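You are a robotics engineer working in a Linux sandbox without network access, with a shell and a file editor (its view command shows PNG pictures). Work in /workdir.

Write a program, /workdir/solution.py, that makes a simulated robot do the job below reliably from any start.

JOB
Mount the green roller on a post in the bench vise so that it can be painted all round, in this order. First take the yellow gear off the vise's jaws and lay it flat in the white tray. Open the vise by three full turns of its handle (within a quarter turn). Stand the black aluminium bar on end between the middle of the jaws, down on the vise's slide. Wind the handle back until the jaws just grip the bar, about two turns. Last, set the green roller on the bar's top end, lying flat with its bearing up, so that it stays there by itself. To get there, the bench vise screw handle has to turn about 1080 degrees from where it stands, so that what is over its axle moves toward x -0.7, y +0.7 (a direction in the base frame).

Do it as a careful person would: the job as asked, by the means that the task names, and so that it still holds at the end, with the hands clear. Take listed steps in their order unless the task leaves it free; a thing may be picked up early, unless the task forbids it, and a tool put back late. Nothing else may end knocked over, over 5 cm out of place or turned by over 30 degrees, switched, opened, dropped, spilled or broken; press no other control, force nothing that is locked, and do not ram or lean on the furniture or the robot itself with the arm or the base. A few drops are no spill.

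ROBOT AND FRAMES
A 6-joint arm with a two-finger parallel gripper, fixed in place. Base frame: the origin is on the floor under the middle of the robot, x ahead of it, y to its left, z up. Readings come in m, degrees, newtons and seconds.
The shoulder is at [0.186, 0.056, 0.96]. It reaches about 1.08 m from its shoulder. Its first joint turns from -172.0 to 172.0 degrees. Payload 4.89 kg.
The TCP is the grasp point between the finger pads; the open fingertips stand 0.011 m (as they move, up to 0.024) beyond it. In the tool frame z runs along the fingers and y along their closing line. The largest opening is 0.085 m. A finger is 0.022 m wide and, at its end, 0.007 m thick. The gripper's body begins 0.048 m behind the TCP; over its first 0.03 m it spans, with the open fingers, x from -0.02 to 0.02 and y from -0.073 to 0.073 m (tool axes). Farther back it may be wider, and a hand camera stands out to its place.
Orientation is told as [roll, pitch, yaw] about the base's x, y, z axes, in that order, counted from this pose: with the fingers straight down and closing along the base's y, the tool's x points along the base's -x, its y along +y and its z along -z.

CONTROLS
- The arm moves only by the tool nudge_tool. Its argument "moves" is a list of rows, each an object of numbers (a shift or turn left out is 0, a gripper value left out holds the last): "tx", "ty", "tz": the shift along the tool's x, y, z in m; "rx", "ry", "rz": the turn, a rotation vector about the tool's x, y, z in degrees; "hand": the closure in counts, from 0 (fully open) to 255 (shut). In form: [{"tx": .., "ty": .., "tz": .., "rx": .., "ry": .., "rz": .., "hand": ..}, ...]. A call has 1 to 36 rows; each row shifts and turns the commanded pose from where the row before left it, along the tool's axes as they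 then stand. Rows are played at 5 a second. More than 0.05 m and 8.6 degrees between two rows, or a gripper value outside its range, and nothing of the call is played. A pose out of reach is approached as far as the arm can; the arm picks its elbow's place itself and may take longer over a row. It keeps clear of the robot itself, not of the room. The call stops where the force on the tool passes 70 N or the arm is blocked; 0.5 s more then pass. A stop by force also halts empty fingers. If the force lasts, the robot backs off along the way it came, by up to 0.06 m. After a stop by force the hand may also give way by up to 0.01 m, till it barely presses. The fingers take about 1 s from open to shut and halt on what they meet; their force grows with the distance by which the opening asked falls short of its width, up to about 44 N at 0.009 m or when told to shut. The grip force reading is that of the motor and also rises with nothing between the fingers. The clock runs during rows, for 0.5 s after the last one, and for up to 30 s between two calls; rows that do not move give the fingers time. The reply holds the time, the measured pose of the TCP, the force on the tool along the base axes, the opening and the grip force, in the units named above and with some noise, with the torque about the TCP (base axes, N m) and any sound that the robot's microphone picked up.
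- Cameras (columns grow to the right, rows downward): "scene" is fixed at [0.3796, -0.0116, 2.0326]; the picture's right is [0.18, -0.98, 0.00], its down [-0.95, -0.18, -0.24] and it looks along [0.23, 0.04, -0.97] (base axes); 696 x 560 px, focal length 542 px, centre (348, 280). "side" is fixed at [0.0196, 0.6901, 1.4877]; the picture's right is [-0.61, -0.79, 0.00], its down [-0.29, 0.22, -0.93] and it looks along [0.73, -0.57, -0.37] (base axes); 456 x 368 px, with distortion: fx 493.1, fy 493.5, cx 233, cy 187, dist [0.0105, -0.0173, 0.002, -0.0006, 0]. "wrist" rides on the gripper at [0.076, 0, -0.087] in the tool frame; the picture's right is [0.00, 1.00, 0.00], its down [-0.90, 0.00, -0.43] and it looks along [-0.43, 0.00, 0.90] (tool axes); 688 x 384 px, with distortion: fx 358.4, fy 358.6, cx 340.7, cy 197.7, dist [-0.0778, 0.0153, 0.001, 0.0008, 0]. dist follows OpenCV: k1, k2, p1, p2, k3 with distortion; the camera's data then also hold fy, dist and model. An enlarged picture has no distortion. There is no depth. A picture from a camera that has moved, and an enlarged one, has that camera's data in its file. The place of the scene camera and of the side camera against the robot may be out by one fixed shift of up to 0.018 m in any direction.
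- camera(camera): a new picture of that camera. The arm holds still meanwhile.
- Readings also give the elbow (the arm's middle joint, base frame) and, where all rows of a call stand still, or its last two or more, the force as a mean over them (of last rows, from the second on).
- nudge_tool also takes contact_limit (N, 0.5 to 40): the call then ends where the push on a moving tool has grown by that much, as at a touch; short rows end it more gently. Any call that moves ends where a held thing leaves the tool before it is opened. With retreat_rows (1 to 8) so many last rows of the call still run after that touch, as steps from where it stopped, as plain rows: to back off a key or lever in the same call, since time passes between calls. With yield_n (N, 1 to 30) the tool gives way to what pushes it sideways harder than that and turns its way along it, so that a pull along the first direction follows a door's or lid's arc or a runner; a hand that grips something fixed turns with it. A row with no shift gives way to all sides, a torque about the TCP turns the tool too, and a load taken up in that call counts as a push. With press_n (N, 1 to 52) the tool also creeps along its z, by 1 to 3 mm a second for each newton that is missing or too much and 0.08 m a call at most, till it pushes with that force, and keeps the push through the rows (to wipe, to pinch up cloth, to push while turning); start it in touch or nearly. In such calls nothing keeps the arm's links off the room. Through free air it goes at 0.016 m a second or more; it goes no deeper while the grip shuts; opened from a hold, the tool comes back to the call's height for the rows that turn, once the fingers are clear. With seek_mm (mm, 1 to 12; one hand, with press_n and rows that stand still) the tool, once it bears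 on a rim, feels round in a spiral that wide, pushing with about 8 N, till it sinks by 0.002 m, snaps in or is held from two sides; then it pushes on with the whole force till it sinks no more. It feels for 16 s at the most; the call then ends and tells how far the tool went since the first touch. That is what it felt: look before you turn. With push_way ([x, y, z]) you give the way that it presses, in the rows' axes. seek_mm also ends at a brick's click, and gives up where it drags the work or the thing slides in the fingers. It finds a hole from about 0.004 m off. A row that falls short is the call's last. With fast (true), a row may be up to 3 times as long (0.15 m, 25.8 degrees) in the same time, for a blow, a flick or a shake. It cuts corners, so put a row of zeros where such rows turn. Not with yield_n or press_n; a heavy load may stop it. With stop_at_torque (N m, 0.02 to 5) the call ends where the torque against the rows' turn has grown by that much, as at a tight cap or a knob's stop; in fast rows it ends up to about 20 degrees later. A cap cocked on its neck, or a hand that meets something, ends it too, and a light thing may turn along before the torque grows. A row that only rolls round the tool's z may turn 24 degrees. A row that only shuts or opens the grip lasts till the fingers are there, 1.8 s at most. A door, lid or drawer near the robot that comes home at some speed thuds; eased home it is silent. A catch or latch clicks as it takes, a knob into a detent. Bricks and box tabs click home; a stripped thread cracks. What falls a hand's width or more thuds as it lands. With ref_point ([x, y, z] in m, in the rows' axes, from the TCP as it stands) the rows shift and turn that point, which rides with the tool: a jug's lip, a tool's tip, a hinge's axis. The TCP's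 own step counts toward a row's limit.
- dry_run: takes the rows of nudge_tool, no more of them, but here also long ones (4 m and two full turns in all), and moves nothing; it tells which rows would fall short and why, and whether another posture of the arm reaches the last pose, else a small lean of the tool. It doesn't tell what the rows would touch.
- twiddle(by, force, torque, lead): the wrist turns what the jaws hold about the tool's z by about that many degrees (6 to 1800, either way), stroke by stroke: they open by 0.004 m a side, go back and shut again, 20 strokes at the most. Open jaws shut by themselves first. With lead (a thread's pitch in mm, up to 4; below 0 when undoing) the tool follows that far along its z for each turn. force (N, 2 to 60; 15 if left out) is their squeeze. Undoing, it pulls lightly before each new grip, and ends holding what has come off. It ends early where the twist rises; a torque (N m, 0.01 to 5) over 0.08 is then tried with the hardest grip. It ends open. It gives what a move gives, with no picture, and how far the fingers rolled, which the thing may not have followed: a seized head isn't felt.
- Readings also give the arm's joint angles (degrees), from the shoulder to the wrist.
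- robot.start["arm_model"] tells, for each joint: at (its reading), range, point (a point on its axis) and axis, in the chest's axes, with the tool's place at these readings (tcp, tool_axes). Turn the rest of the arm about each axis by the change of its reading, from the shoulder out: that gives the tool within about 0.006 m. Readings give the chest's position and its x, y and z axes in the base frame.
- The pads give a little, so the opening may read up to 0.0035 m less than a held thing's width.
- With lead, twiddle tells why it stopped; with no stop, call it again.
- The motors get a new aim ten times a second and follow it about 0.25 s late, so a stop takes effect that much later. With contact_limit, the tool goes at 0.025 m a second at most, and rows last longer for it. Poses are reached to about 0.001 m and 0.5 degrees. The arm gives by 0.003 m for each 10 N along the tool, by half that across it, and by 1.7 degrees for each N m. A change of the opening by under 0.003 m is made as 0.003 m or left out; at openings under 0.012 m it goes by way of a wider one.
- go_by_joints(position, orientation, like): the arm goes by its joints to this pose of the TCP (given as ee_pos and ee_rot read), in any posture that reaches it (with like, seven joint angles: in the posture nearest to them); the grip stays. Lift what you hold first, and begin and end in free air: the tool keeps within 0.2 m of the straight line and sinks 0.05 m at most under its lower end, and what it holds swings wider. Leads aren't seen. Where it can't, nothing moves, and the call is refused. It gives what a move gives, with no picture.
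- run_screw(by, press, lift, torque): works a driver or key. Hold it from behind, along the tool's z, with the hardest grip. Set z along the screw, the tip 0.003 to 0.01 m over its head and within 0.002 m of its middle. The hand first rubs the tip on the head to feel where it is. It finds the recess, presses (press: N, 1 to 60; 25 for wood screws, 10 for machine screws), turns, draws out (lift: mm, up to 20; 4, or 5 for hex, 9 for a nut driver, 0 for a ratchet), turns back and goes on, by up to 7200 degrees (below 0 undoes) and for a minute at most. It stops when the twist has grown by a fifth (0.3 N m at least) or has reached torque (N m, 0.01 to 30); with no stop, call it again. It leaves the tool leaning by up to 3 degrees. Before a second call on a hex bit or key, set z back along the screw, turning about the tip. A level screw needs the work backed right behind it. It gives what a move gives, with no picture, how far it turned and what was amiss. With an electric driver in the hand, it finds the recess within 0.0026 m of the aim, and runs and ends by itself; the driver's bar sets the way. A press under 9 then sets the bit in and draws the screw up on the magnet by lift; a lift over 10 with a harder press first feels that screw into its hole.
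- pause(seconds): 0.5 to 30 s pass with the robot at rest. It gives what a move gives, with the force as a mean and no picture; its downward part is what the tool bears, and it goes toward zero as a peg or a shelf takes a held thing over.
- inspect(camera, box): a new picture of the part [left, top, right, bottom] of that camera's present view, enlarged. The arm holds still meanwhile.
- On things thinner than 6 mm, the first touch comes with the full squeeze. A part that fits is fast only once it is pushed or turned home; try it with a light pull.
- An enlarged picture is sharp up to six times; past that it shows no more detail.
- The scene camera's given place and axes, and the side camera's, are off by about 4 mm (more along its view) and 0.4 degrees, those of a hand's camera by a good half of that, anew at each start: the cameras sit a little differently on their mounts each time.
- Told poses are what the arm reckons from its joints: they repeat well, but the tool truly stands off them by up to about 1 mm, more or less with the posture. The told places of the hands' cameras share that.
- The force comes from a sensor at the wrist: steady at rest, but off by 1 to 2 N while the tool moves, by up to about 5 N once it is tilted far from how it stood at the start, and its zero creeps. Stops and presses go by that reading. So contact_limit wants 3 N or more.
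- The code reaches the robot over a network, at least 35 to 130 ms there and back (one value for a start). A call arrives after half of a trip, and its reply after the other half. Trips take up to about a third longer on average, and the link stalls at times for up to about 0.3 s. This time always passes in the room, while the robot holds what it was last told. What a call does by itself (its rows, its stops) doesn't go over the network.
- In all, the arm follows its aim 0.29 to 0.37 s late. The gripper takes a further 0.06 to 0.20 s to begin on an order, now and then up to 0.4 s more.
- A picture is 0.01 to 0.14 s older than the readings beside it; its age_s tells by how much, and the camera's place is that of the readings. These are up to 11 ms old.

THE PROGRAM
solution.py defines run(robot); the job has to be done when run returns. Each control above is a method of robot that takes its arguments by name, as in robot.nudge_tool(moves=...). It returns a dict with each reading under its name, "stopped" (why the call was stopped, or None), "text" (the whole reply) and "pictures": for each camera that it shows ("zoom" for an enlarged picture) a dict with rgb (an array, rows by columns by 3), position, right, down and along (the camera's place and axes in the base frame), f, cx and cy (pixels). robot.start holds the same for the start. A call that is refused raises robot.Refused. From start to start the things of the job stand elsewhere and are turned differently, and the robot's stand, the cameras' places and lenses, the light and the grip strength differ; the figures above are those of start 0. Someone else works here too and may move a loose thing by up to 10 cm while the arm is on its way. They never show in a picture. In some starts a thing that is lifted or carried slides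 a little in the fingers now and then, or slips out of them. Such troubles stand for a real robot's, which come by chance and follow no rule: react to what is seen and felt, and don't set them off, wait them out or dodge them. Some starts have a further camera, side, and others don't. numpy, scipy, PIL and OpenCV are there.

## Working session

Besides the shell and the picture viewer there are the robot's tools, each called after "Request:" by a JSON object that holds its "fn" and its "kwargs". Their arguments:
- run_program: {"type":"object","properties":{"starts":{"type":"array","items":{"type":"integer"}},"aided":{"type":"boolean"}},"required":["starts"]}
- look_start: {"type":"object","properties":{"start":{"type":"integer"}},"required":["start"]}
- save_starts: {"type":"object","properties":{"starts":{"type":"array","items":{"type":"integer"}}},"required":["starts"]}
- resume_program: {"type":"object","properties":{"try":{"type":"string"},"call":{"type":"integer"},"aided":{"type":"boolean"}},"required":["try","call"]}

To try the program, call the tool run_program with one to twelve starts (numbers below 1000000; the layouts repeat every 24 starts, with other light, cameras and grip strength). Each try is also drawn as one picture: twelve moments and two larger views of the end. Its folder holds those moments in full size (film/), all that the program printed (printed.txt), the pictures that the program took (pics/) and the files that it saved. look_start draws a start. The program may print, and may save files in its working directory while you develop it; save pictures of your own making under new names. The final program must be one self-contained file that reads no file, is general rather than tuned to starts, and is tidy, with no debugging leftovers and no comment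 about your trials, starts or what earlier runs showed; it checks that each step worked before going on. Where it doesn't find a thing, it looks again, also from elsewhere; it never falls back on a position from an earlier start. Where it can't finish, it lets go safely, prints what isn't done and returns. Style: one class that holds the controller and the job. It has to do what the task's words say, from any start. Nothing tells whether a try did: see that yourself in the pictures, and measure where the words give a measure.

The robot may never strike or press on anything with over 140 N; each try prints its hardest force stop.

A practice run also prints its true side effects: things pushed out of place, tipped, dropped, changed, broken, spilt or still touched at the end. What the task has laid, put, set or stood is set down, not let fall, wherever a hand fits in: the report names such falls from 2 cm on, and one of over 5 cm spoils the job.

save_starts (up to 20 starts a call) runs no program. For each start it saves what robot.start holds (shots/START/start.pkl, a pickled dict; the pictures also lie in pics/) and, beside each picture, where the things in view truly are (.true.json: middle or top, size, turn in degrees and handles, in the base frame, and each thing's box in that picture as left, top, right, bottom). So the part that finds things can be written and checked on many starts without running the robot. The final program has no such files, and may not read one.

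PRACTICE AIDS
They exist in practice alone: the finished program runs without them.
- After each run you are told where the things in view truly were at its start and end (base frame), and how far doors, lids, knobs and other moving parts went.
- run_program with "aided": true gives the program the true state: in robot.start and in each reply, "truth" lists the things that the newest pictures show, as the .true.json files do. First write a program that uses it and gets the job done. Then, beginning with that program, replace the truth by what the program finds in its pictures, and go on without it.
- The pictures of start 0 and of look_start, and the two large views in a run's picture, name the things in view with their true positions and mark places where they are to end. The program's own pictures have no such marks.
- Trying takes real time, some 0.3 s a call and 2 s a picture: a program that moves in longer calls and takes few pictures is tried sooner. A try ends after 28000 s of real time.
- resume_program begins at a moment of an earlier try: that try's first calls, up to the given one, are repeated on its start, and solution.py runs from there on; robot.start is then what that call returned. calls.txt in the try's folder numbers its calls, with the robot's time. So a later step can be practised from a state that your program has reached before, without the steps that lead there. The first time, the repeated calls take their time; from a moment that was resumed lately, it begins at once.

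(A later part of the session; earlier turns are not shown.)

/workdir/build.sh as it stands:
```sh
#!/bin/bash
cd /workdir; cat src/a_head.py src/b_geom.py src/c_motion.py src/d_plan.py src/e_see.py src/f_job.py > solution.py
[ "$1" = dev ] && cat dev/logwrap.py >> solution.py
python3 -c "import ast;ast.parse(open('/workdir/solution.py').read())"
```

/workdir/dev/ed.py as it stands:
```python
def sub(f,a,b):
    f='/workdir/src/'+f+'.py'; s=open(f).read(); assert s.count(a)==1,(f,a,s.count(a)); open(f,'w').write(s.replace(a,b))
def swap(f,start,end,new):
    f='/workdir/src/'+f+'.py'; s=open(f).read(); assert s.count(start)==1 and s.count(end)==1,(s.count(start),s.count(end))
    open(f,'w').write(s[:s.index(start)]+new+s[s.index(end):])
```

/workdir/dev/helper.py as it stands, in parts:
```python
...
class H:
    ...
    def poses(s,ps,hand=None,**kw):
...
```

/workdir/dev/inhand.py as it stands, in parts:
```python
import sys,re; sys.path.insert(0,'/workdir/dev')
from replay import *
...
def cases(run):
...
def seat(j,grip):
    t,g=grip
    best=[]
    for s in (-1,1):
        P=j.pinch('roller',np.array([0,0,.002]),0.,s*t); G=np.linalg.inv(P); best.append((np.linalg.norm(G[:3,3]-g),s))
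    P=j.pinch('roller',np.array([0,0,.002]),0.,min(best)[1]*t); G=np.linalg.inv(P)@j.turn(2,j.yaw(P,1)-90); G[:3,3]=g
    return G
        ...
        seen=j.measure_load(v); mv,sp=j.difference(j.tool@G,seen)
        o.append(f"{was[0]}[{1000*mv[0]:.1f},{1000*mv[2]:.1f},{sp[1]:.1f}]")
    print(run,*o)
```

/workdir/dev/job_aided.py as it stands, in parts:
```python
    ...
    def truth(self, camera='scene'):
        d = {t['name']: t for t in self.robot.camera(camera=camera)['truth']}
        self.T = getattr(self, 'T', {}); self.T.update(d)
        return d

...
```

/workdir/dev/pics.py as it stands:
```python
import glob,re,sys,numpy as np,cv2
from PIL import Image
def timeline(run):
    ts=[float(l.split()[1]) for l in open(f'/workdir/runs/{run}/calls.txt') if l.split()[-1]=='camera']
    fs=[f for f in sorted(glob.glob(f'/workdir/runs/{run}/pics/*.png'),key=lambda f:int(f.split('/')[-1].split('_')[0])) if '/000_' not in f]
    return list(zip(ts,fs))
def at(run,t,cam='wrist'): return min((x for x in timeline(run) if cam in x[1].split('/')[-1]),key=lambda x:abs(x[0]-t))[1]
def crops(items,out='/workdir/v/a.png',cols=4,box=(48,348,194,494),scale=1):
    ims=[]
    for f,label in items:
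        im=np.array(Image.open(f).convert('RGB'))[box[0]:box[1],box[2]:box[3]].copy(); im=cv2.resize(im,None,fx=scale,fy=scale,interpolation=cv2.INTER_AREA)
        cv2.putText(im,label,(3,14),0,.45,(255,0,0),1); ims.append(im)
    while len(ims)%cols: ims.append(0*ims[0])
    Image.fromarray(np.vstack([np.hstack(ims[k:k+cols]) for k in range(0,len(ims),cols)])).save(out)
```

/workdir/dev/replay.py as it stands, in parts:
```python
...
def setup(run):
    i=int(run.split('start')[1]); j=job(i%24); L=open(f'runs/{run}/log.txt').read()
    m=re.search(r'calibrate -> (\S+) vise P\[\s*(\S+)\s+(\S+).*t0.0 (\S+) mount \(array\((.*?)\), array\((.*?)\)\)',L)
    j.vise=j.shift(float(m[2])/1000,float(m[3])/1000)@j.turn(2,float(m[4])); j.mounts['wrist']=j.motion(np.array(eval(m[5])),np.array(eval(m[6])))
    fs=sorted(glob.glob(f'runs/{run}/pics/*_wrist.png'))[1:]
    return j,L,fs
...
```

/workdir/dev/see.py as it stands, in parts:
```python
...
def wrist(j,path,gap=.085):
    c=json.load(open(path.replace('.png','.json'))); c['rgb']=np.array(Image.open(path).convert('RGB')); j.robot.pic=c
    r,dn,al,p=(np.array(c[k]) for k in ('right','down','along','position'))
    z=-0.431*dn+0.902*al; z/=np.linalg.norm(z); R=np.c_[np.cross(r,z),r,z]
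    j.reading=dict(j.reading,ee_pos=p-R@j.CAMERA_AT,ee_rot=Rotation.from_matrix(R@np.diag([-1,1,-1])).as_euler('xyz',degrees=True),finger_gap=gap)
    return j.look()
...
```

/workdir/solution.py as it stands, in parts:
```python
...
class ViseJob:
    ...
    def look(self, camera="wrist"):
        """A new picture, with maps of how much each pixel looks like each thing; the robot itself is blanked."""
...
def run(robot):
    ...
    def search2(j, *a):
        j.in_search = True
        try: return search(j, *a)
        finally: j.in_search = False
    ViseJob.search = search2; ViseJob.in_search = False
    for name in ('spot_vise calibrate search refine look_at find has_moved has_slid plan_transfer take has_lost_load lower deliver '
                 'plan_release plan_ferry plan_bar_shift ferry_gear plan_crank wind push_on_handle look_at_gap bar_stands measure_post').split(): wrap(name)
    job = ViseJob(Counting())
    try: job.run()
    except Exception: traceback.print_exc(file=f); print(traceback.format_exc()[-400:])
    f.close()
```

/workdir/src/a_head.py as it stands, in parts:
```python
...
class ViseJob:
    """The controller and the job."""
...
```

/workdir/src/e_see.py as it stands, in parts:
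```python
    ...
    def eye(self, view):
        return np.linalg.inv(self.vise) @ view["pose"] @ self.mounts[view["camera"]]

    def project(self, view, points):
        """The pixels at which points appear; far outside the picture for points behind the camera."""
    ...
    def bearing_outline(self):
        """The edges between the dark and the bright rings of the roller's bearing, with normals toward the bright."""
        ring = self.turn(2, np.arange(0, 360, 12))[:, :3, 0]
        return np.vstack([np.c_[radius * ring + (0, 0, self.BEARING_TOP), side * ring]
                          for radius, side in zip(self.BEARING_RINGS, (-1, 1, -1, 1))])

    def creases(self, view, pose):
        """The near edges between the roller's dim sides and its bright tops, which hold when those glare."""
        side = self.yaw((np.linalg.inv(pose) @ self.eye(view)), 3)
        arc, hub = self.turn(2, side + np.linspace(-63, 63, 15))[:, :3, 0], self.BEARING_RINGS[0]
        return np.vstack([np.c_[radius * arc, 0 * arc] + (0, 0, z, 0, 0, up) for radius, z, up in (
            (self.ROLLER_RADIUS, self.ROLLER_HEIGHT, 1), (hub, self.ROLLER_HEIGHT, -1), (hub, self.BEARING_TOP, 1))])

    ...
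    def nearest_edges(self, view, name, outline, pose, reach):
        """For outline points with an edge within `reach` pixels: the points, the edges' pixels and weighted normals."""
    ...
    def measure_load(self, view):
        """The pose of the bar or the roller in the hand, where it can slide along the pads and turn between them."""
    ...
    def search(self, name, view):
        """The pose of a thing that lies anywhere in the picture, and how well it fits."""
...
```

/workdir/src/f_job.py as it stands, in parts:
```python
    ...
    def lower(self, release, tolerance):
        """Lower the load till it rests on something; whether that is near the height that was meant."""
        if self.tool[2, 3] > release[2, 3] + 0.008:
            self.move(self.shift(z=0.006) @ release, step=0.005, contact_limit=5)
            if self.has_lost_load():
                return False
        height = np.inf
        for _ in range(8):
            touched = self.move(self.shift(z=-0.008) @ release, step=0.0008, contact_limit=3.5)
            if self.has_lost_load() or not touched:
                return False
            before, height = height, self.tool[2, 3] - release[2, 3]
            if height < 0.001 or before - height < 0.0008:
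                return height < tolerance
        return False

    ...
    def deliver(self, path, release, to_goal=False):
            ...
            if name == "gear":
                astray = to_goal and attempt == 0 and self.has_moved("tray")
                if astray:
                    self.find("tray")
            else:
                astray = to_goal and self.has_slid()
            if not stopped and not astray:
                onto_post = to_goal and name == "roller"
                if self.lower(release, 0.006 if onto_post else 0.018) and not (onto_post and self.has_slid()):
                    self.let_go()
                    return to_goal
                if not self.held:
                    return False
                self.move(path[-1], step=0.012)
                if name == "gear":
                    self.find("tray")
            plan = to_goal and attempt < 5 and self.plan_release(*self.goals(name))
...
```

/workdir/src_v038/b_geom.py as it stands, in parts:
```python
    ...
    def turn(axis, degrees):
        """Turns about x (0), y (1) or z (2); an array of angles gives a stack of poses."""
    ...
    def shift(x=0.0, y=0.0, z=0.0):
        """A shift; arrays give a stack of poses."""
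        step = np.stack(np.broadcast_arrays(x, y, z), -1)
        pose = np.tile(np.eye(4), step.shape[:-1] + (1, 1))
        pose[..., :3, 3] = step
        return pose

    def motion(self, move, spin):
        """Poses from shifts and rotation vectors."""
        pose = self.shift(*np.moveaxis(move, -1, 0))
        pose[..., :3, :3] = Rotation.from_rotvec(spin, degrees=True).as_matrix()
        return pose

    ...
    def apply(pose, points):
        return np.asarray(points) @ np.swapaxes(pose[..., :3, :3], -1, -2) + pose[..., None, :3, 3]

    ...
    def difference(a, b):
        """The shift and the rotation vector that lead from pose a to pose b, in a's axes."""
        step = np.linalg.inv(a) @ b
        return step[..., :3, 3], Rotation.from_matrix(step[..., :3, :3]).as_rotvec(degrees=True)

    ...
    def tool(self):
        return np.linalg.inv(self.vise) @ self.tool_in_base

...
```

View /workdir/v/a.png

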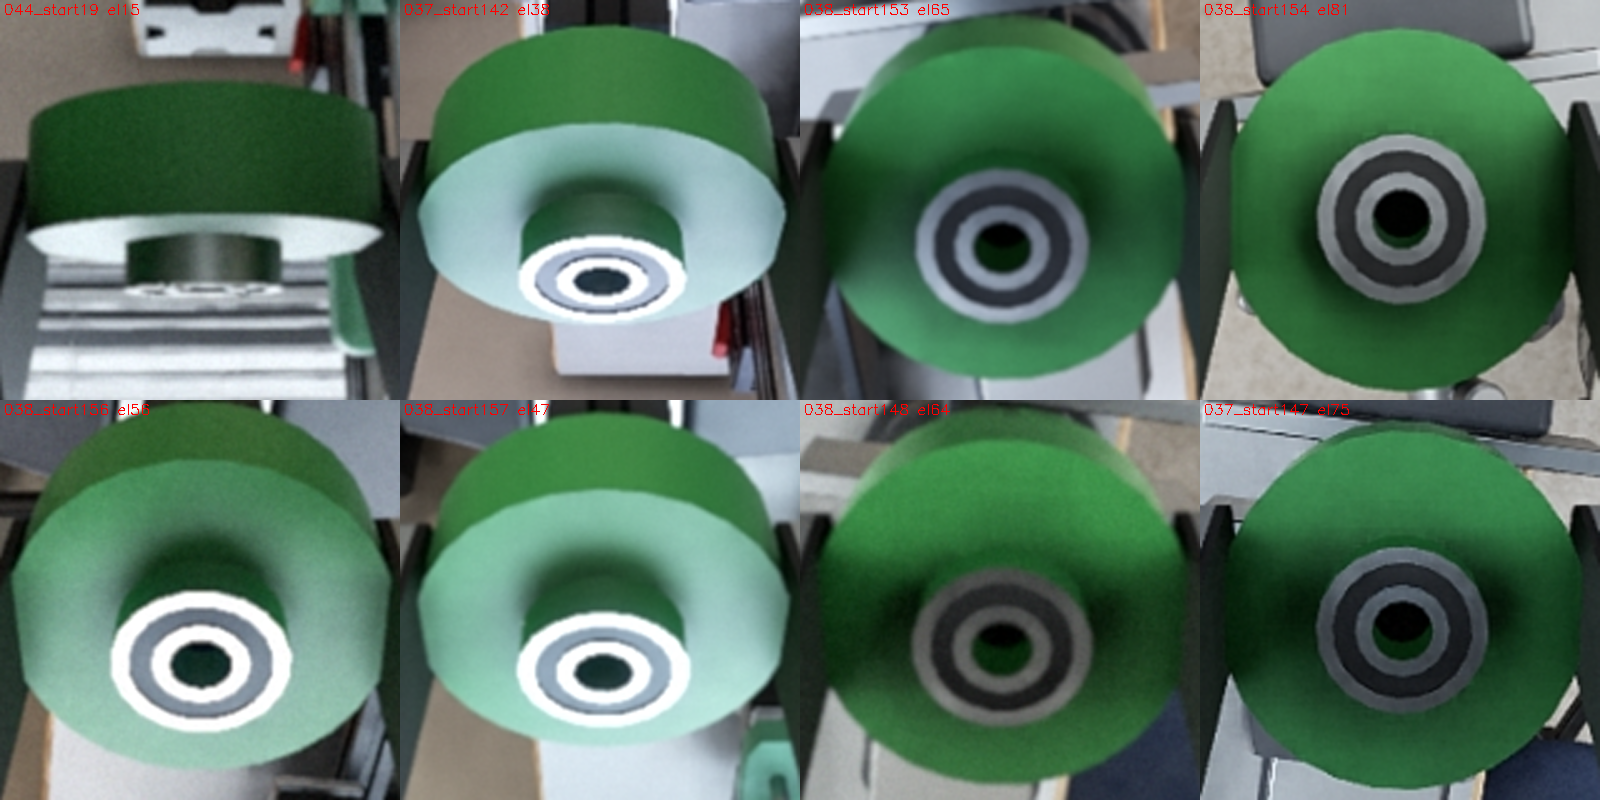

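```bash
cd /workdir && python3 - <<'E'
import glob,re,numpy as np
for f in sorted(glob.glob('runs/0[23]*/log.txt')):
    if int(f[5:8])<27: continue
    last=None;name=None
    for l in open(f):
        m=re.search(r'take (\w+) .*grip \[(.*?)\] load P\[(.*?)\] y(\S+) t(\S+)',l)
        if m: name=m[1]; last=np.array([*map(float,m[2].split())]); t0=re.findall(r't(\d+\.\d)',l)[0]
        m=re.search(r'has_slid -> True grip \[(.*?)\] load P\[(.*?)\] y(\S+) t(\S+)',l)
        if m:
            g=np.array([*map(float,m[1].split())]); print(f[5:-8],name,'tilt',t0,'d',(g-last).round(1),'load',m[2],'t',m[4]); last=g
E
```

```text
027_start100 bar tilt 60.0 d [-2.8  0.   5.9] load   14.3    5.5 1119.4 t 84.7
027_start17 roller tilt 20.0 d [11.2 -0.   4.9] load   23.8    3.4 1100.1 t 11.0
027_start17 roller tilt 10.0 d [ 6.3 -0.  -0.8] load   17.8    1.2 1103.5 t 40.4
027_start96 bar tilt 80.0 d [-2.1  0.   3.4] load   15.1    5.4 1120.9 t 89.8
027_start97 bar tilt 70.0 d [-1.9  0.   1.4] load   13.7    1.9 1121.3 t 87.6
027_start97 roller tilt 20.0 d [0.8 0.  5.7] load   10.9   -0.6 1096.1 t 1.6
029_start105 roller tilt 0.0 d [ 0.4 -0.   4.1] load   10.1    1.4 1097.  t 0.1
029_start106 bar tilt 80.0 d [-1.7  0.   4.7] load   13.7    5.6 1121.3 t 87.5
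029_start111 bar tilt 60.0 d [-1.8  0.   4. ] load   13.4    4.2 1120.2 t 87.1
029_start112 bar tilt 60.0 d [-2.2  0.   3.8] load   13.9    4.5 1120.2 t 85.7
030_start116 bar tilt 70.0 d [-1.3  0.   3.3] load   14.1    3.  1120.3 t 89.9
030_start123 bar tilt 70.0 d [-1.2 -0.   3.6] load   13.2    3.3 1120.  t 87.7
030_start123 roller tilt 20.0 d [-12.    0.   -2.4] load   -2.5   -3.9 1100.  t 35.9
030_start125 bar tilt 50.0 d [-1.4 -0.   3.4] load   14.2    2.9 1118.5 t 88.3
031_start113 roller tilt 35.0 d [-3.8  0.   5.1] load   10.7   -0.6 1093.2 t 0.2
036_start134 bar tilt 80.0 d [-1.  -0.   3.2] load   14.5    2.9 1119.7 t 88.0
036_start138 bar tilt 60.0 d [-5.6  0.   7.7] load   14.     9.6 1120.9 t 79.7
037_start142 roller tilt 20.0 d [-0.8 -0.  -5.1] load   10.1   -1.7 1091.  t 12.9
037_start142 roller tilt 20.0 d [-0.3  0.   6.8] load   11.4   -0.1 1095.4 t 11.6
037_start142 roller tilt 20.0 d [-0.4  0.  -6.1] load   10.4   -1.9 1108.  t 11.9
037_start142 roller tilt 20.0 d [0.3 0.  6.1] load   10.1    0.1 1095.2 t 11.3
037_start142 roller tilt 20.0 d [ 0.4 -0.  -6.8] load   10.4   -2.6 1091.2 t 11.8
037_start144 bar tilt 70.0 d [-1.8  0.   6.2] load   14.9    7.5 1118.3 t 85.9
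038_start149 bar tilt 50.0 d [-1.1 -0.   3. ] load   14.9    2.6 1118.7 t 87.5
038_start151 bar tilt 80.0 d [-1.4 -0.   6. ] load   12.7    7.2 1122.8 t 85.2
038_start151 bar tilt 60.0 d [-1.1  0.   3.1] load   13.7    3.8 1118.4 t 88.3
038_start153 bar tilt 70.0 d [-3.   0.   2.1] load   13.3    4.3 1123.9 t 89.6
038_start153 roller tilt 10.0 d [-1.4  0.   3.4] load    9.    -1.2 1098.4 t 0.8
038_start154 roller tilt 28.0 d [-2.2  0.   3. ] load   10.9   -0.6 1097.9 t 0.3
```

```bash
cd /workdir && cat > dev/inh4.py <<'E'
import sys; sys.path.insert(0,'/workdir/dev')
from inhand import *
def snap_v(bleed_prior, green_crease, shade_crease):
    def snap(self, views, name, pose, spread, pivot=(0, 0, 0), reaches=(8, 5, 3, 3)):
        def moved(shares):
            move, spin = np.split(shares[...,:6] * spread, 2, -1)
            return pose @ self.motion(move + pivot, spin) @ self.shift(*np.negative(pivot))
        shares = np.zeros(7)
        for reach in np.repeat(reaches, 3):
            trial = shares + 0.01 * np.eye(8, 7, -1); poses = moved(trial)
            misfits = []
            for view in views:
                silhouette = self.outline(name, view, poses[0])
                if not green_crease: silhouette=silhouette[:-15]
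                marks = {name: silhouette, "shade": np.vstack([self.bearing_outline(), self.creases(view, poses[0])][:1+shade_crease])}
                for likeness, outline in marks.items():
                    points, edges, normals = self.nearest_edges(view, likeness, outline, poses[0], reach)
                    misfits.append(((self.project(view, self.apply(poses, points)) - edges) * normals).sum(-1)
                                   + (likeness=='shade')*bleed_prior*trial[:,6:]*np.linalg.norm(normals,axis=1))
            misfit, *tried = np.hstack(misfits)
            slopes = (tried - misfit) / 0.01
            weighted = slopes / (0.5 + (misfit / (0.3 * reach)) ** 2)
            shares -= np.linalg.solve(weighted @ slopes.T + 3 * np.eye(7), weighted @ misfit + 3 * shares)
        return moved(shares)
    return snap
data=[cases(r) for r in ('044_start19','037_start142','038_start157','038_start156')]
for args in ((0,1,1),(0,0,0),(0,0,1),(1,0,1),(1,1,1),(1,0,0)):
    ViseJob.snap=snap_v(*args); o=[]
    for (j,cs),n in zip(data,(6,1,1,1)):
        for f,grip,was,t in cs[:n]:
            v=wrist(j,f,.0483); G=seat(j,grip); j.held=('roller',G); j.things={}
            seen=j.measure_load(v); mv,sp=j.difference(j.tool@G,seen)
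            o.append(f"[{1000*mv[0]:.1f},{1000*mv[2]:.1f},{sp[1]:.1f}]")
    print(args,*o)
E
python3 dev/inh4.py
```

```text
(0, 1, 1) [3.8,-1.3,-1.1] [6.2,-1.5,-0.5] [4.3,-1.3,-1.2] [8.7,-1.5,-2.5] [4.6,-1.1,-1.7] [4.7,-1.3,-1.7] [1.7,-1.4,-1.1] [1.8,-0.7,-0.2] [-0.2,-2.4,-1.0]
(0, 0, 0) [4.7,-1.8,-0.8] [15.9,-2.1,-6.1] [2.3,-0.6,-1.3] [9.0,-0.5,-5.4] [3.3,-0.9,-1.3] [2.0,-0.1,-2.8] [1.8,-1.3,-1.5] [2.3,-1.0,-0.7] [-0.2,-2.4,-1.0]
(0, 0, 1) [3.5,-1.3,-0.9] [12.3,-1.8,-3.6] [3.6,-1.2,-0.9] [8.4,-1.5,-2.1] [4.0,-1.2,-1.1] [4.4,-1.3,-1.1] [1.8,-1.4,-1.2] [1.8,-0.7,-0.4] [-0.2,-2.4,-1.0]
(1, 0, 1) [3.4,-1.2,-0.9] [12.4,-1.9,-3.6] [3.9,-1.3,-0.8] [8.5,-1.5,-2.2] [4.1,-1.2,-1.0] [4.2,-1.3,-1.1] [1.8,-1.4,-1.2] [1.8,-0.7,-0.3] [-0.2,-2.4,-1.0]
(1, 1, 1) [3.7,-1.3,-1.1] [6.1,-1.5,-0.5] [3.6,-1.2,-1.0] [8.9,-1.5,-2.6] [4.4,-1.1,-1.7] [3.2,-1.0,-1.4] [1.7,-1.4,-1.1] [1.8,-0.7,-0.1] [-0.2,-2.4,-1.0]
(1, 0, 0) [5.0,-2.0,-0.4] [17.2,-9.3,12.7] [2.6,-0.8,-1.0] [8.8,-0.3,-5.6] [3.0,-1.0,-0.6] [2.1,-0.2,-2.7] [1.8,-1.3,-1.5] [2.2,-1.0,-0.6] [-0.2,-2.4,-1.1]
```

```bash
cd /workdir && grep -h "lower .* 0.006 ->" runs/0[34]*/log.txt | sed 's/.*-> //; s/(.*//' | sort -k3 -n | tr '\n' ' '
cat > dev/inh5.py <<'E'
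import sys; sys.path.insert(0,'/workdir/dev')
from inhand import *
rng=np.random.default_rng(int(sys.argv[1]))
for run in sys.argv[2:]:
    j,cs=cases(run); f,grip,was,t=cs[0]
    v=wrist(j,f,.0483); G=seat(j,grip); j.held=('roller',G); j.things={}
    ref=j.measure_load(v); o=[]
    for k in range(8):
        pads=j.apply(np.linalg.inv(G),[(0,0,.015)])[0]
        d=np.array([rng.uniform(-.004,.004),0,rng.uniform(-.002,.008)]); a=rng.uniform(-30,30)*(k%2)
        j.held=('roller',G@j.shift(*d)@j.shift(*pads)@j.turn(1,a)@j.shift(*-pads))
        mv,sp=j.difference(ref,j.measure_load(v)); o.append(f"[{1000*mv[0]:.0f},{1000*mv[2]:.0f},{sp[1]:.0f}|{a:.0f}]")
    print(run,*o)
E
(python3 dev/inh5.py 1 044_start19 037_start142 038_start157 038_start156 038_start153 & python3 dev/inh5.py 2 044_start19 038_start154 038_start148 037_start147 036_start138; wait)
```

```text
True dz -5.7  True dz -2.7  True dz -1.0  True dz -0.9  True dz -0.5  True dz -0.5  True dz -0.5  True dz -0.4  True dz -0.4  True dz -0.3  True dz -0.2  True dz -0.1  True dz -0.1  True dz -0.0  True dz -0.0  True dz 0.1  True dz 0.1  True dz 0.1  True dz 0.1  True dz 0.1  True dz 0.1  True dz 0.2  True dz 0.2  True dz 0.3  True dz 0.3  True dz 0.3  True dz 0.3  True dz 0.4  True dz 0.4  True dz 0.4  True dz 0.5  True dz 0.5  True dz 0.5  True dz 0.6  True dz 0.8  True dz 0.9  True dz 1.0  True dz 1.6  False dz 8.0  044_start19 [-0,0,0|0] [-0,0,-0|14] [0,-0,0|-0] [-1,1,-2|-21] [-0,0,0|-0] [-1,1,-2|11] [-0,0,0|-0] [-0,-0,0|17]
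038_start154 [-0,0,0|-0] [0,-0,0|-24] [-0,1,1|0] [0,-0,-0|-6] [-0,0,0|0] [-0,0,0|7] [0,-0,-0|0] [0,-0,-0|-17]
038_start148 [-0,0,0|0] [-0,0,0|20] [-0,0,0|0] [-0,-0,-0|-18] [-0,0,0|0] [-0,0,0|20] [-0,0,0|-0] [-0,0,0|26]
037_start147 [0,0,-0|0] [0,0,-0|-16] [0,0,-0|-0] [0,-0,-0|17] [0,-0,-0|-0] [0,-0,-0|-27] [0,-0,-0|-0] [0,-0,-0|-8]
036_start138 [-0,0,0|-0] [0,-0,0|-12] [-0,0,-0|0] [0,-0,0|-17] [0,-0,0|-0] [0,-0,0|10] [0,-0,0|0] [0,-0,0|7]
044_start19 [-0,0,0|-0] [-1,1,-2|-5] [-0,0,0|0] [-1,1,-2|2] [-0,0,0|-0] [-0,1,-3|-6] [-0,0,0|0] [-1,0,-0|29]
037_start142 [0,-0,-0|0] [-0,0,-0|28] [0,-0,-0|0] [0,-0,-0|25] [0,-0,-0|-0] [0,-0,-0|21] [0,-0,-0|0] [0,0,-0|15]
038_start157 [-0,0,-0|0] [0,0,-0|18] [-0,0,-0|0] [0,-0,-0|-2] [-0,0,-0|0] [0,0,-0|-13] [-0,0,-0|0] [0,-0,0|-1]
038_start156 [-0,-0,0|0] [0,-0,-0|25] [-0,-0,0|0] [0,-0,-0|-17] [-0,0,0|0] [0,0,-0|-11] [-0,-0,0|-0] [0,-0,0|-5]
038_start153 [-0,-0,0|-0] [0,-0,-0|-4] [-0,0,0|0] [0,-0,-0|-18] [-0,0,0|-0] [0,-0,-0|16] [-0,0,0|-0] [0,-0,-0|-3]
```

```bash
cd /workdir && python3 - <<'E'
import sys; sys.path.insert(0,'dev')
from ed import *
sub('f_job','''                return height < tolerance''','''                return abs(height) < tolerance''')
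sub('f_job','''0.006 if onto_post else 0.018''','''0.005 if onto_post else 0.018''')
E
./build.sh dev; cat dev/brief.py | head -40
```

```text
import sys,re,glob
sys.path.insert(0,'/workdir/dev')
from see import *
for run in sorted(glob.glob(f'/workdir/runs/{sys.argv[1]}_start*'),key=lambda r:int(r.split('start')[1])):
    i=int(run.split('start')[1]); L=open(run+'/log.txt').read().split('\n'); T=truth(i)[0]; out=[f'== {i}']
    push=[]
    for l in L:
        m=re.search(r'calibrate -> (\S+) vise P\[\s*(\S+)\s+(\S+).*t0.0 (\S+)',l)
        if m: out.append(f"cal {float(m[1]):.2f} err {float(m[2])-1000*T[0,3]:.1f},{float(m[3])-1000*T[1,3]:.1f},{ViseJob.wrap(float(m[4])-ViseJob.yaw(T)):.1f}")
        m=re.search(r'push_on_handle -> \[(.*)\] ang (\S+)',l)
        if m: push.append([*map(float,m[1].split()),float(m[2])])
        m=re.search(r'measure_post .*, (\S+)\)',l)
        if m: out.append(f'post{float(m[1]):.2f}')
        m=re.search(r'look_at_gap -> (\S+)',l)
        if m: out.append(f'gap{1000*float(m[1]):.1f}')
        m=re.search(r'has_moved (\w+) -> True',l)
        if m: out.append('MOVED-'+m[1])
        if 'has_slid -> True' in l: out.append('slid')
        m=re.search(r'#(\d+).*has_lost_load -> True',l)
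        if m: out.append('LOST#'+m[1])
        m=re.search(r'lower .*-> (\w+) dz (\S+)',l)
        if m: out.append(f'dz{m[2]}'+('' if m[1]=='True' else '!'))
        m=re.search(r'take (\w+) ->',l)
        if m: out.append('|'+m[1])
        if 'STOP' in l and 'changed by as much' not in l and 'left the tool' not in l: out.append('['+l.strip()[:70]+']')
        if 'bar_stands -> False' in l: out.append('NOTSTANDING')
    if push:
        push=np.array(push); push=((push[:,:3]-np.median(push[:5,:3],0))*ViseJob.turn(0,push[:,3])[:,:3,1]).sum(1)[5:]
    print(*out, '\n     push',*np.round(push,1))
```

Request:
{"fn": "run_program", "kwargs": {"starts": [19,43,67,91]}}

```text
start 19: the program ran to its end; ended at 397 s after 172 calls; force stops 0; side effects: gear doesn't lie flat; picture: runs/045_start19/film.png
truly, at the start (base frame, m): printed gear middle [0.27, -0.8, 1.051], turned -180.0 degrees; flake tray top [0.964, -0.796, 0.889], turned -65.0 degrees; bench vise screw handle middle [0.187, -0.795, 0.927], turned to 360.0 degrees (shut -1080.0, open 5400.0); profile offcut middle [0.635, -0.776, 0.895], turned -139.0 degrees; printed roller middle [0.76, -0.8, 0.893], turned -180.0 degrees
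truly, at the end (base frame, m): printed gear middle [0.983, -0.796, 0.916], turned -126.0 degrees; flake tray top [0.964, -0.796, 0.889], turned -65.0 degrees; bench vise screw handle middle [0.183, -0.77, 0.935], turned to 684.8 degrees (shut -1080.0, open 5400.0); profile offcut middle [0.263, -0.791, 1.025], turned -90.0 degrees; printed roller middle [0.262, -0.791, 1.093], turned 135.0 degrees; second printed roller bearing middle [0.262, -0.791, 1.104], slid to 0.0 (shut 0.0, open 0.006); bench vise jaw middle [0.291, -0.795, 0.965], slid to 0.0076 (shut -0.012, open 0.06); green-trim printer print button middle [0.421, -1.067, 1.296], slid to -0.0 (shut 0.0, open 0.003); green-trim printer home button middle [0.448, -1.067, 1.296], slid to -0.0 (shut 0.0, open 0.003); green-trim printer unload button middle [0.475, -1.067, 1.296], slid to -0.0 (shut 0.0, open 0.003); green-trim printer load button middle [0.502, -1.067, 1.296], slid to -0.0 (shut 0.0, open 0.003); green-trim printer heat button middle [0.529, -1.067, 1.296], slid to -0.0 (shut 0.0, open 0.003); green-trim printer print head middle [0.545, -1.034, 1.103], slid to 0.0 (shut -0.08, open 0.14); green-trim printer feed tube middle [0.643, -0.993, 1.244]
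truly, parts that move: bench vise screw handle turns from -1080 (shut) to 5400 (open) degrees: 360 at the start, 360 to 1438.2 on the way, 684.8 at the end; bench vise jaw slides from -12 (shut) to 60 (open) mm: 4 at the start, 4 to 16 on the way, 7.6 at the end; green-trim printer print button slides from 0 (shut) to 3 (open) mm: -0 at the start, -0 to -0 on the way, -0 at the end; green-trim printer home button slides from 0 (shut) to 3 (open) mm: -0 at the start, -0 to -0 on the way, -0 at the end; green-trim printer print head slides from -80 (shut) to 140 (open) mm: 0 at the start, 0 to 0 on the way, 0 at the end; green-trim printer unload button slides from 0 (shut) to 3 (open) mm: -0 at the start, -0 to -0 on the way, -0 at the end; green-trim printer load button slides from 0 (shut) to 3 (open) mm: -0 at the start, -0 to -0 on the way, -0 at the end; green-trim printer heat button slides from 0 (shut) to 3 (open) mm: -0 at the start, -0 to -0 on the way, -0 at the end
The roller is mounted on the bar.

start 43: the program ran to its end; ended at 203 s after 95 calls; force stops 0; side effects: gear doesn't lie flat; picture: runs/045_start43/film.png
truly, at the start (base frame, m): printed gear middle [0.27, -0.8, 1.051], turned 180.0 degrees; flake tray top [0.964, -0.796, 0.889], turned -65.0 degrees; bench vise screw handle middle [0.186, -0.795, 0.927], turned to 360.0 degrees (shut -1080.0, open 5400.0); profile offcut middle [0.635, -0.776, 0.895], turned -139.0 degrees; bench vise jaws top [0.267, -0.795, 0.977], turned 180.0 degrees; printed roller middle [0.76, -0.8, 0.893], turned 180.0 degrees
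truly, at the end (base frame, m): printed gear middle [0.945, -0.814, 0.916], turned -123.0 degrees; flake tray top [0.964, -0.796, 0.889], turned -65.0 degrees; bench vise screw handle middle [0.186, -0.795, 0.927], turned to 360.0 degrees (shut -1080.0, open 5400.0); profile offcut middle [0.644, -0.788, 0.895], turned -45.0 degrees; bench vise jaws top [0.267, -0.795, 0.977], turned 180.0 degrees; printed roller middle [0.76, -0.8, 0.893], turned 180.0 degrees; bench vise jaw middle [0.294, -0.795, 0.965], slid to 0.004 (shut -0.012, open 0.06); test cube middle [0.515, -0.975, 0.973], turned -170.0 degrees; green-trim printer bed middle [0.515, -1.005, 0.954], slid to -0.0 (shut -0.02, open 0.12)
truly, parts that move: bench vise screw handle turns from -1080 (shut) to 5400 (open) degrees: 360 at the start, 360 to 360 on the way, 360 at the end; bench vise jaw slides from -12 (shut) to 60 (open) mm: 4 at the start, 4 to 4 on the way, 4 at the end; green-trim printer print button slides from 0 (shut) to 3 (open) mm: -0 at the start, -0 to -0 on the way, -0 at the end; green-trim printer home button slides from 0 (shut) to 3 (open) mm: -0 at the start, -0 to -0 on the way, -0 at the end; green-trim printer print head slides from -80 (shut) to 140 (open) mm: 0 at the start, 0 to 0 on the way, 0 at the end; green-trim printer unload button slides from 0 (shut) to 3 (open) mm: -0 at the start, -0 to -0 on the way, -0 at the end; green-trim printer load button slides from 0 (shut) to 3 (open) mm: -0 at the start, -0 to -0 on the way, -0 at the end; green-trim printer bed slides from -20 (shut) to 120 (open) mm: -0 at the start, -0 to -0 on the way, -0 at the end
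Stopped: the gear is not to be found. Not done: lay the gear in the tray; open the vise by three turns; stand the bar between the jaws; wind the jaws onto the bar; set the roller on the bar.

start 67: the program ran to its end; ended at 212 s after 88 calls; force stops 0; side effects: gear doesn't lie flat; picture: runs/045_start67/film.png
truly, at the start (base frame, m): printed gear middle [0.27, -0.8, 1.051], turned 180.0 degrees; flake tray top [0.964, -0.796, 0.889], turned -65.0 degrees; bench vise screw handle middle [0.186, -0.795, 0.927], turned to 360.0 degrees (shut -1080.0, open 5400.0); profile offcut middle [0.635, -0.776, 0.895], turned -139.0 degrees; printed roller middle [0.76, -0.8, 0.893], turned 180.0 degrees
truly, at the end (base frame, m): printed gear middle [0.968, -0.804, 0.915], turned -133.0 degrees; flake tray top [0.964, -0.796, 0.889], turned -65.0 degrees; bench vise screw handle middle [0.186, -0.795, 0.927], turned to 360.0 degrees (shut -1080.0, open 5400.0); profile offcut middle [0.643, -0.787, 0.895], turned -45.0 degrees; bench vise jaws top [0.267, -0.795, 0.977], turned 180.0 degrees; printed roller middle [0.76, -0.8, 0.893], turned 180.0 degrees; bench vise jaw middle [0.294, -0.795, 0.965], slid to 0.004 (shut -0.012, open 0.06); test cube middle [0.515, -0.975, 0.973], turned -170.0 degrees; green-trim printer bed middle [0.515, -1.005, 0.954], slid to -0.0 (shut -0.02, open 0.12)
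truly, parts that move: bench vise screw handle turns from -1080 (shut) to 5400 (open) degrees: 360 at the start, 360 to 360 on the way, 360 at the end; bench vise jaw slides from -12 (shut) to 60 (open) mm: 4 at the start, 4 to 4 on the way, 4 at the end; green-trim printer print button slides from 0 (shut) to 3 (open) mm: -0 at the start, -0 to -0 on the way, -0 at the end; green-trim printer home button slides from 0 (shut) to 3 (open) mm: -0 at the start, -0 to -0 on the way, -0 at the end; green-trim printer print head slides from -80 (shut) to 140 (open) mm: 0 at the start, 0 to 0 on the way, 0 at the end; green-trim printer unload button slides from 0 (shut) to 3 (open) mm: -0 at the start, -0 to -0 on the way, -0 at the end; green-trim printer load button slides from 0 (shut) to 3 (open) mm: -0 at the start, -0 to -0 on the way, -0 at the end; green-trim printer bed slides from -20 (shut) to 120 (open) mm: -0 at the start, -0 to -0 on the way, -0 at the end
Stopped: the gear is not to be found. Not done: lay the gear in the tray; open the vise by three turns; stand the bar between the jaws; wind the jaws onto the bar; set the roller on the bar.

start 91: the program ran to its end; ended at 359 s after 143 calls; force stops 0; side effects: none; picture: runs/045_start91/film.png
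truly, at the start (base frame, m): printed gear middle [0.27, -0.8, 1.051], turned 180.0 degrees; flake tray top [0.964, -0.796, 0.889], turned -65.0 degrees; bench vise screw handle middle [0.186, -0.795, 0.927], turned to 360.0 degrees (shut -1080.0, open 5400.0); profile offcut middle [0.635, -0.776, 0.895], turned -139.0 degrees; printed roller middle [0.76, -0.8, 0.893], turned 180.0 degrees
truly, at the end (base frame, m): printed gear middle [0.998, -0.802, 0.898], turned -103.0 degrees; flake tray top [0.964, -0.797, 0.889], turned -65.0 degrees; bench vise screw handle middle [0.183, -0.77, 0.935], turned to 684.8 degrees (shut -1080.0, open 5400.0); profile offcut middle [0.263, -0.794, 1.025], turned -90.0 degrees; printed roller middle [0.262, -0.793, 1.093], turned 135.0 degrees; second printed roller bearing middle [0.262, -0.793, 1.104], slid to 0.0 (shut 0.0, open 0.006); bench vise jaw middle [0.29, -0.795, 0.965], slid to 0.0076 (shut -0.012, open 0.06); green-trim printer print button middle [0.421, -1.067, 1.296], slid to -0.0 (shut 0.0, open 0.003); green-trim printer home button middle [0.448, -1.067, 1.296], slid to -0.0 (shut 0.0, open 0.003); green-trim printer unload button middle [0.475, -1.067, 1.296], slid to -0.0 (shut 0.0, open 0.003); green-trim printer load button middle [0.502, -1.067, 1.296], slid to -0.0 (shut 0.0, open 0.003); green-trim printer heat button middle [0.529, -1.067, 1.296], slid to -0.0 (shut 0.0, open 0.003)
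truly, parts that move: bench vise screw handle turns from -1080 (shut) to 5400 (open) degrees: 360 at the start, 360 to 1438.1 on the way, 684.8 at the end; bench vise jaw slides from -12 (shut) to 60 (open) mm: 4 at the start, 4 to 16 on the way, 7.6 at the end; green-trim printer print button slides from 0 (shut) to 3 (open) mm: -0 at the start, -0 to -0 on the way, -0 at the end; green-trim printer home button slides from 0 (shut) to 3 (open) mm: -0 at the start, -0 to -0 on the way, -0 at the end; green-trim printer unload button slides from 0 (shut) to 3 (open) mm: -0 at the start, -0 to -0 on the way, -0 at the end; green-trim printer print head slides from -80 (shut) to 140 (open) mm: 0 at the start, 0 to 0 on the way, 0 at the end; green-trim printer load button slides from 0 (shut) to 3 (open) mm: -0 at the start, -0 to -0 on the way, -0 at the end; green-trim printer heat button slides from 0 (shut) to 3 (open) mm: -0 at the start, -0 to -0 on the way, -0 at the end
The roller is mounted on the bar.
```

```bash
cd /workdir && ./build.sh dev && cat >> solution.py <<'E'

_play = ViseJob.play
def play(self, poses, **o):
    if o.get("contact_limit") == 8 and self.held and self.held[0] == "bar" and len(poses) > 40:
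        for k in range(0, len(poses), 2):
            _play(self, poses[k:k + 2]); self.look()
            b = self.tool @ self.held[1]
            print(k, round(self.reading["time"], 1), np.degrees(np.arccos(b[2, 2])).round(1), np.round(self.reading["moment"], 3))
        raise SystemExit
    return _play(self, poses, **o)
ViseJob.play = play
E
sed -i 's/    try: job.run()/    try: job.run()\n    except SystemExit: pass/' solution.py
```

```text
(no output)
```

Request:
{"fn": "run_program", "kwargs": {"starts": [43]}}

```text
start 43: the program ran to its end; ended at 175 s after 115 calls; force stops 0; side effects: profile is still touched; gear doesn't lie flat; picture: runs/046_start43/film.png
truly, at the start (base frame, m): printed gear middle [0.27, -0.8, 1.051], turned 180.0 degrees; flake tray top [0.964, -0.796, 0.889], turned -65.0 degrees; bench vise screw handle middle [0.186, -0.795, 0.927], turned to 360.0 degrees (shut -1080.0, open 5400.0); profile offcut middle [0.635, -0.776, 0.895], turned -139.0 degrees; bench vise jaws top [0.267, -0.795, 0.977], turned 180.0 degrees; printed roller middle [0.76, -0.8, 0.893], turned 180.0 degrees
truly, at the end (base frame, m): printed gear middle [0.976, -0.796, 0.916], turned -135.0 degrees; flake tray top [0.964, -0.796, 0.889], turned -65.0 degrees; bench vise screw handle middle [0.186, -0.795, 0.927], turned to 360.0 degrees (shut -1080.0, open 5400.0); profile offcut middle [0.916, -0.749, 0.947], turned -40.0 degrees; bench vise jaws top [0.267, -0.795, 0.977], turned 180.0 degrees; printed roller middle [0.76, -0.8, 0.893], turned 180.0 degrees; flake tray middle [0.964, -0.796, 0.905], turned -65.0 degrees; second printed roller bearing middle [0.76, -0.8, 0.904], slid to 0.0 (shut 0.0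, open 0.006); cube printer power switch middle [0.93, -0.935, 0.936], turned to -12.0 degrees (shut -12.0, open 12.0); cube printer print button middle [1.016, -0.921, 0.933], slid to -0.0 (shut 0.0, open 0.003); cube printer home button middle [1.043, -0.921, 0.933], slid to -0.0 (shut 0.0, open 0.003); cube printer unload button middle [1.07, -0.921, 0.933], slid to -0.0 (shut 0.0, open 0.003); cube printer right levelling wheel middle [0.935, -1.005, 0.961], turned to 180.0 degrees (shut 0.0, open 270.0); cube printer load button middle [1.097, -0.921, 0.933], slid to -0.0 (shut 0.0, open 0.003); cube printer heat button middle [1.124, -0.921, 0.933], slid to -0.0 (shut 0.0, open 0.003); cube printer left levelling wheel middle [1.095, -1.005, 0.961], turned to 90.0 degrees (shut 0.0, open 270.0)
truly, parts that move: bench vise screw handle turns from -1080 (shut) to 5400 (open) degrees: 360 at the start, 360 to 360 on the way, 360 at the end; bench vise jaw slides from -12 (shut) to 60 (open) mm: 4 at the start, 4 to 4 on the way, 4 at the end; green-trim printer print button slides from 0 (shut) to 3 (open) mm: -0 at the start, -0 to -0 on the way, -0 at the end; green-trim printer home button slides from 0 (shut) to 3 (open) mm: -0 at the start, -0 to -0 on the way, -0 at the end; green-trim printer print head slides from -80 (shut) to 140 (open) mm: 0 at the start, 0 to 0 on the way, 0 at the end; green-trim printer unload button slides from 0 (shut) to 3 (open) mm: -0 at the start, -0 to -0 on the way, -0 at the end; green-trim printer load button slides from 0 (shut) to 3 (open) mm: -0 at the start, -0 to -0 on the way, -0 at the end; green-trim printer bed slides from -20 (shut) to 120 (open) mm: -0 at the start, -0 to -0 on the way, -0 at the end
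0 142.1 3.9 [0.39 0.18 0.47]
2 143.3 7.3 [0.32 0.15 0.32]
4 144.4 10.0 [0.37 0.11 0.38]
6 145.6 12.9 [0.38 0.15 0.39]
8 146.9 15.8 [0.33 0.1  0.27]
10 148.3 18.3 [ 0.32 -0.01  0.34]
12 149.5 20.1 [0.31 0.01 0.31]
14 150.7 20.5 [0.33 0.04 0.3 ]
16 151.8 21.4 [0.33 0.12 0.24]
18 153.0 22.3 [0.27 0.01 0.27]
20 154.1 23.7 [0.3  0.1  0.23]
22 155.3 25.4 [0.35 0.04 0.38]
24 156.4 27.4 [0.33 0.11 0.27]
26 157.6 29.3 [0.27 0.02 0.25]
28 158.8 31.4 [0.33 0.15 0.24]
30 159.9 33.6 [0.28 0.11 0.17]
32 161.1 36.1 [0.18 0.06 0.12]
34 162.3 38.4 [0.28 0.11 0.2 ]
36 163.4 40.8 [0.37 0.19 0.31]
38 164.6 43.4 [0.28 0.07 0.28]
40 165.7 46.0 [0.25 0.03 0.3 ]
42 166.9 48.4 [0.29 0.15 0.22]
44 168.1 50.8 [0.34 0.15 0.32]
46 169.2 53.6 [0.31 0.18 0.26]
48 170.4 56.1 [0.33 0.18 0.31]
50 171.5 58.5 [0.32 0.19 0.28]
52 172.8 61.6 [0.28 0.23 0.22]
54 173.9 64.1 [0.3  0.12 0.33]
56 175.2 66.6 [0.3  0.23 0.26]
```

```bash
cd /workdir && python3 - <<'E'
import sys; sys.path.insert(0,'dev')
from pics import *
r='046_start43'
crops([(at(r,t),s) for t,s in ((142.1,'3.9'),(149.5,'20'),(155.3,'25.4'),(156.4,'27.4'),(157.6,'29.3'),(158.8,'31.4'),(159.9,'33.6'),(161.1,'36.1'),(162.3,'38.4'),(163.4,'40.8'),(164.6,'43.4'),(165.7,'46'),(166.9,'48.4'),(168.1,'50.8'),(175.2,'66'))],cols=5,box=(60,330,210,480))
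E
```

```text
(no output)
```

View /workdir/v/a.png

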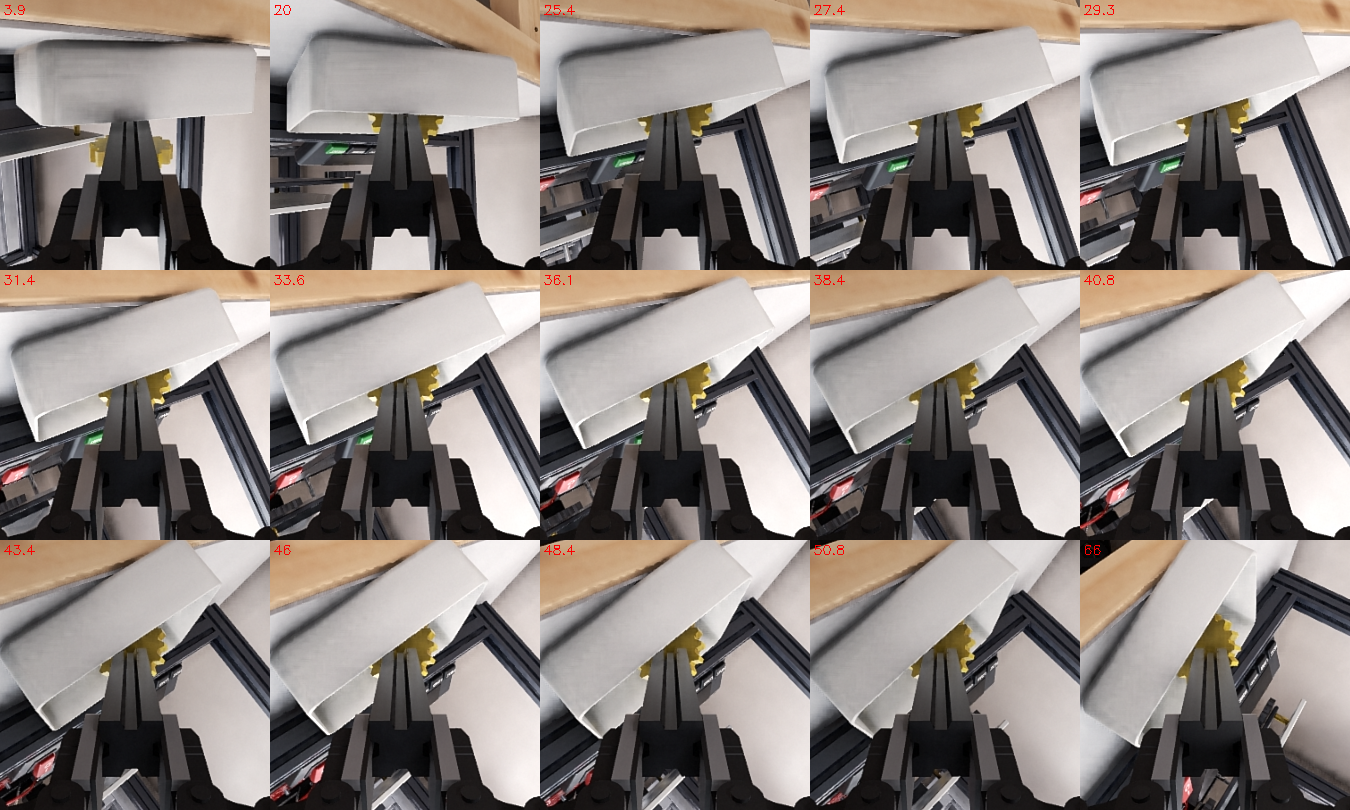

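```bash
cd /workdir && cat > dev/traypics.py <<'E'
import sys,re; sys.path.insert(0,'/workdir/dev')
from pics import *
from replay import *
ims=[]
for r in sys.argv[1:]:
    j,L,fs=setup(r); t=float(re.findall(r'\[(\d+)\] search gear',L[L.rindex('] ferry_gear'):])[0]); f=at(r,t)
    v=wrist(j,f); c=j.project(v,[truth(19)[1]['tray'][:3,3]+(0,0,.02)])[0].astype(int)
    im=cv2.resize(np.pad(np.array(v['rgb']),((100,100),(100,100),(0,0)))[c[1]+20:c[1]+180,c[0]:c[0]+200],None,fx=2,fy=2,interpolation=cv2.INTER_CUBIC)
    cv2.putText(im,r,(3,14),0,.5,(255,0,0),1); ims.append(im)
while len(ims)%3: ims.append(0*ims[0])
Image.fromarray(np.vstack([np.hstack(ims[k:k+3]) for k in range(0,len(ims),3)])).save('v/a.png')
E
python3 dev/traypics.py 044_start19 045_start91 045_start19 045_start43 045_start67
```

```text
(no output)
```

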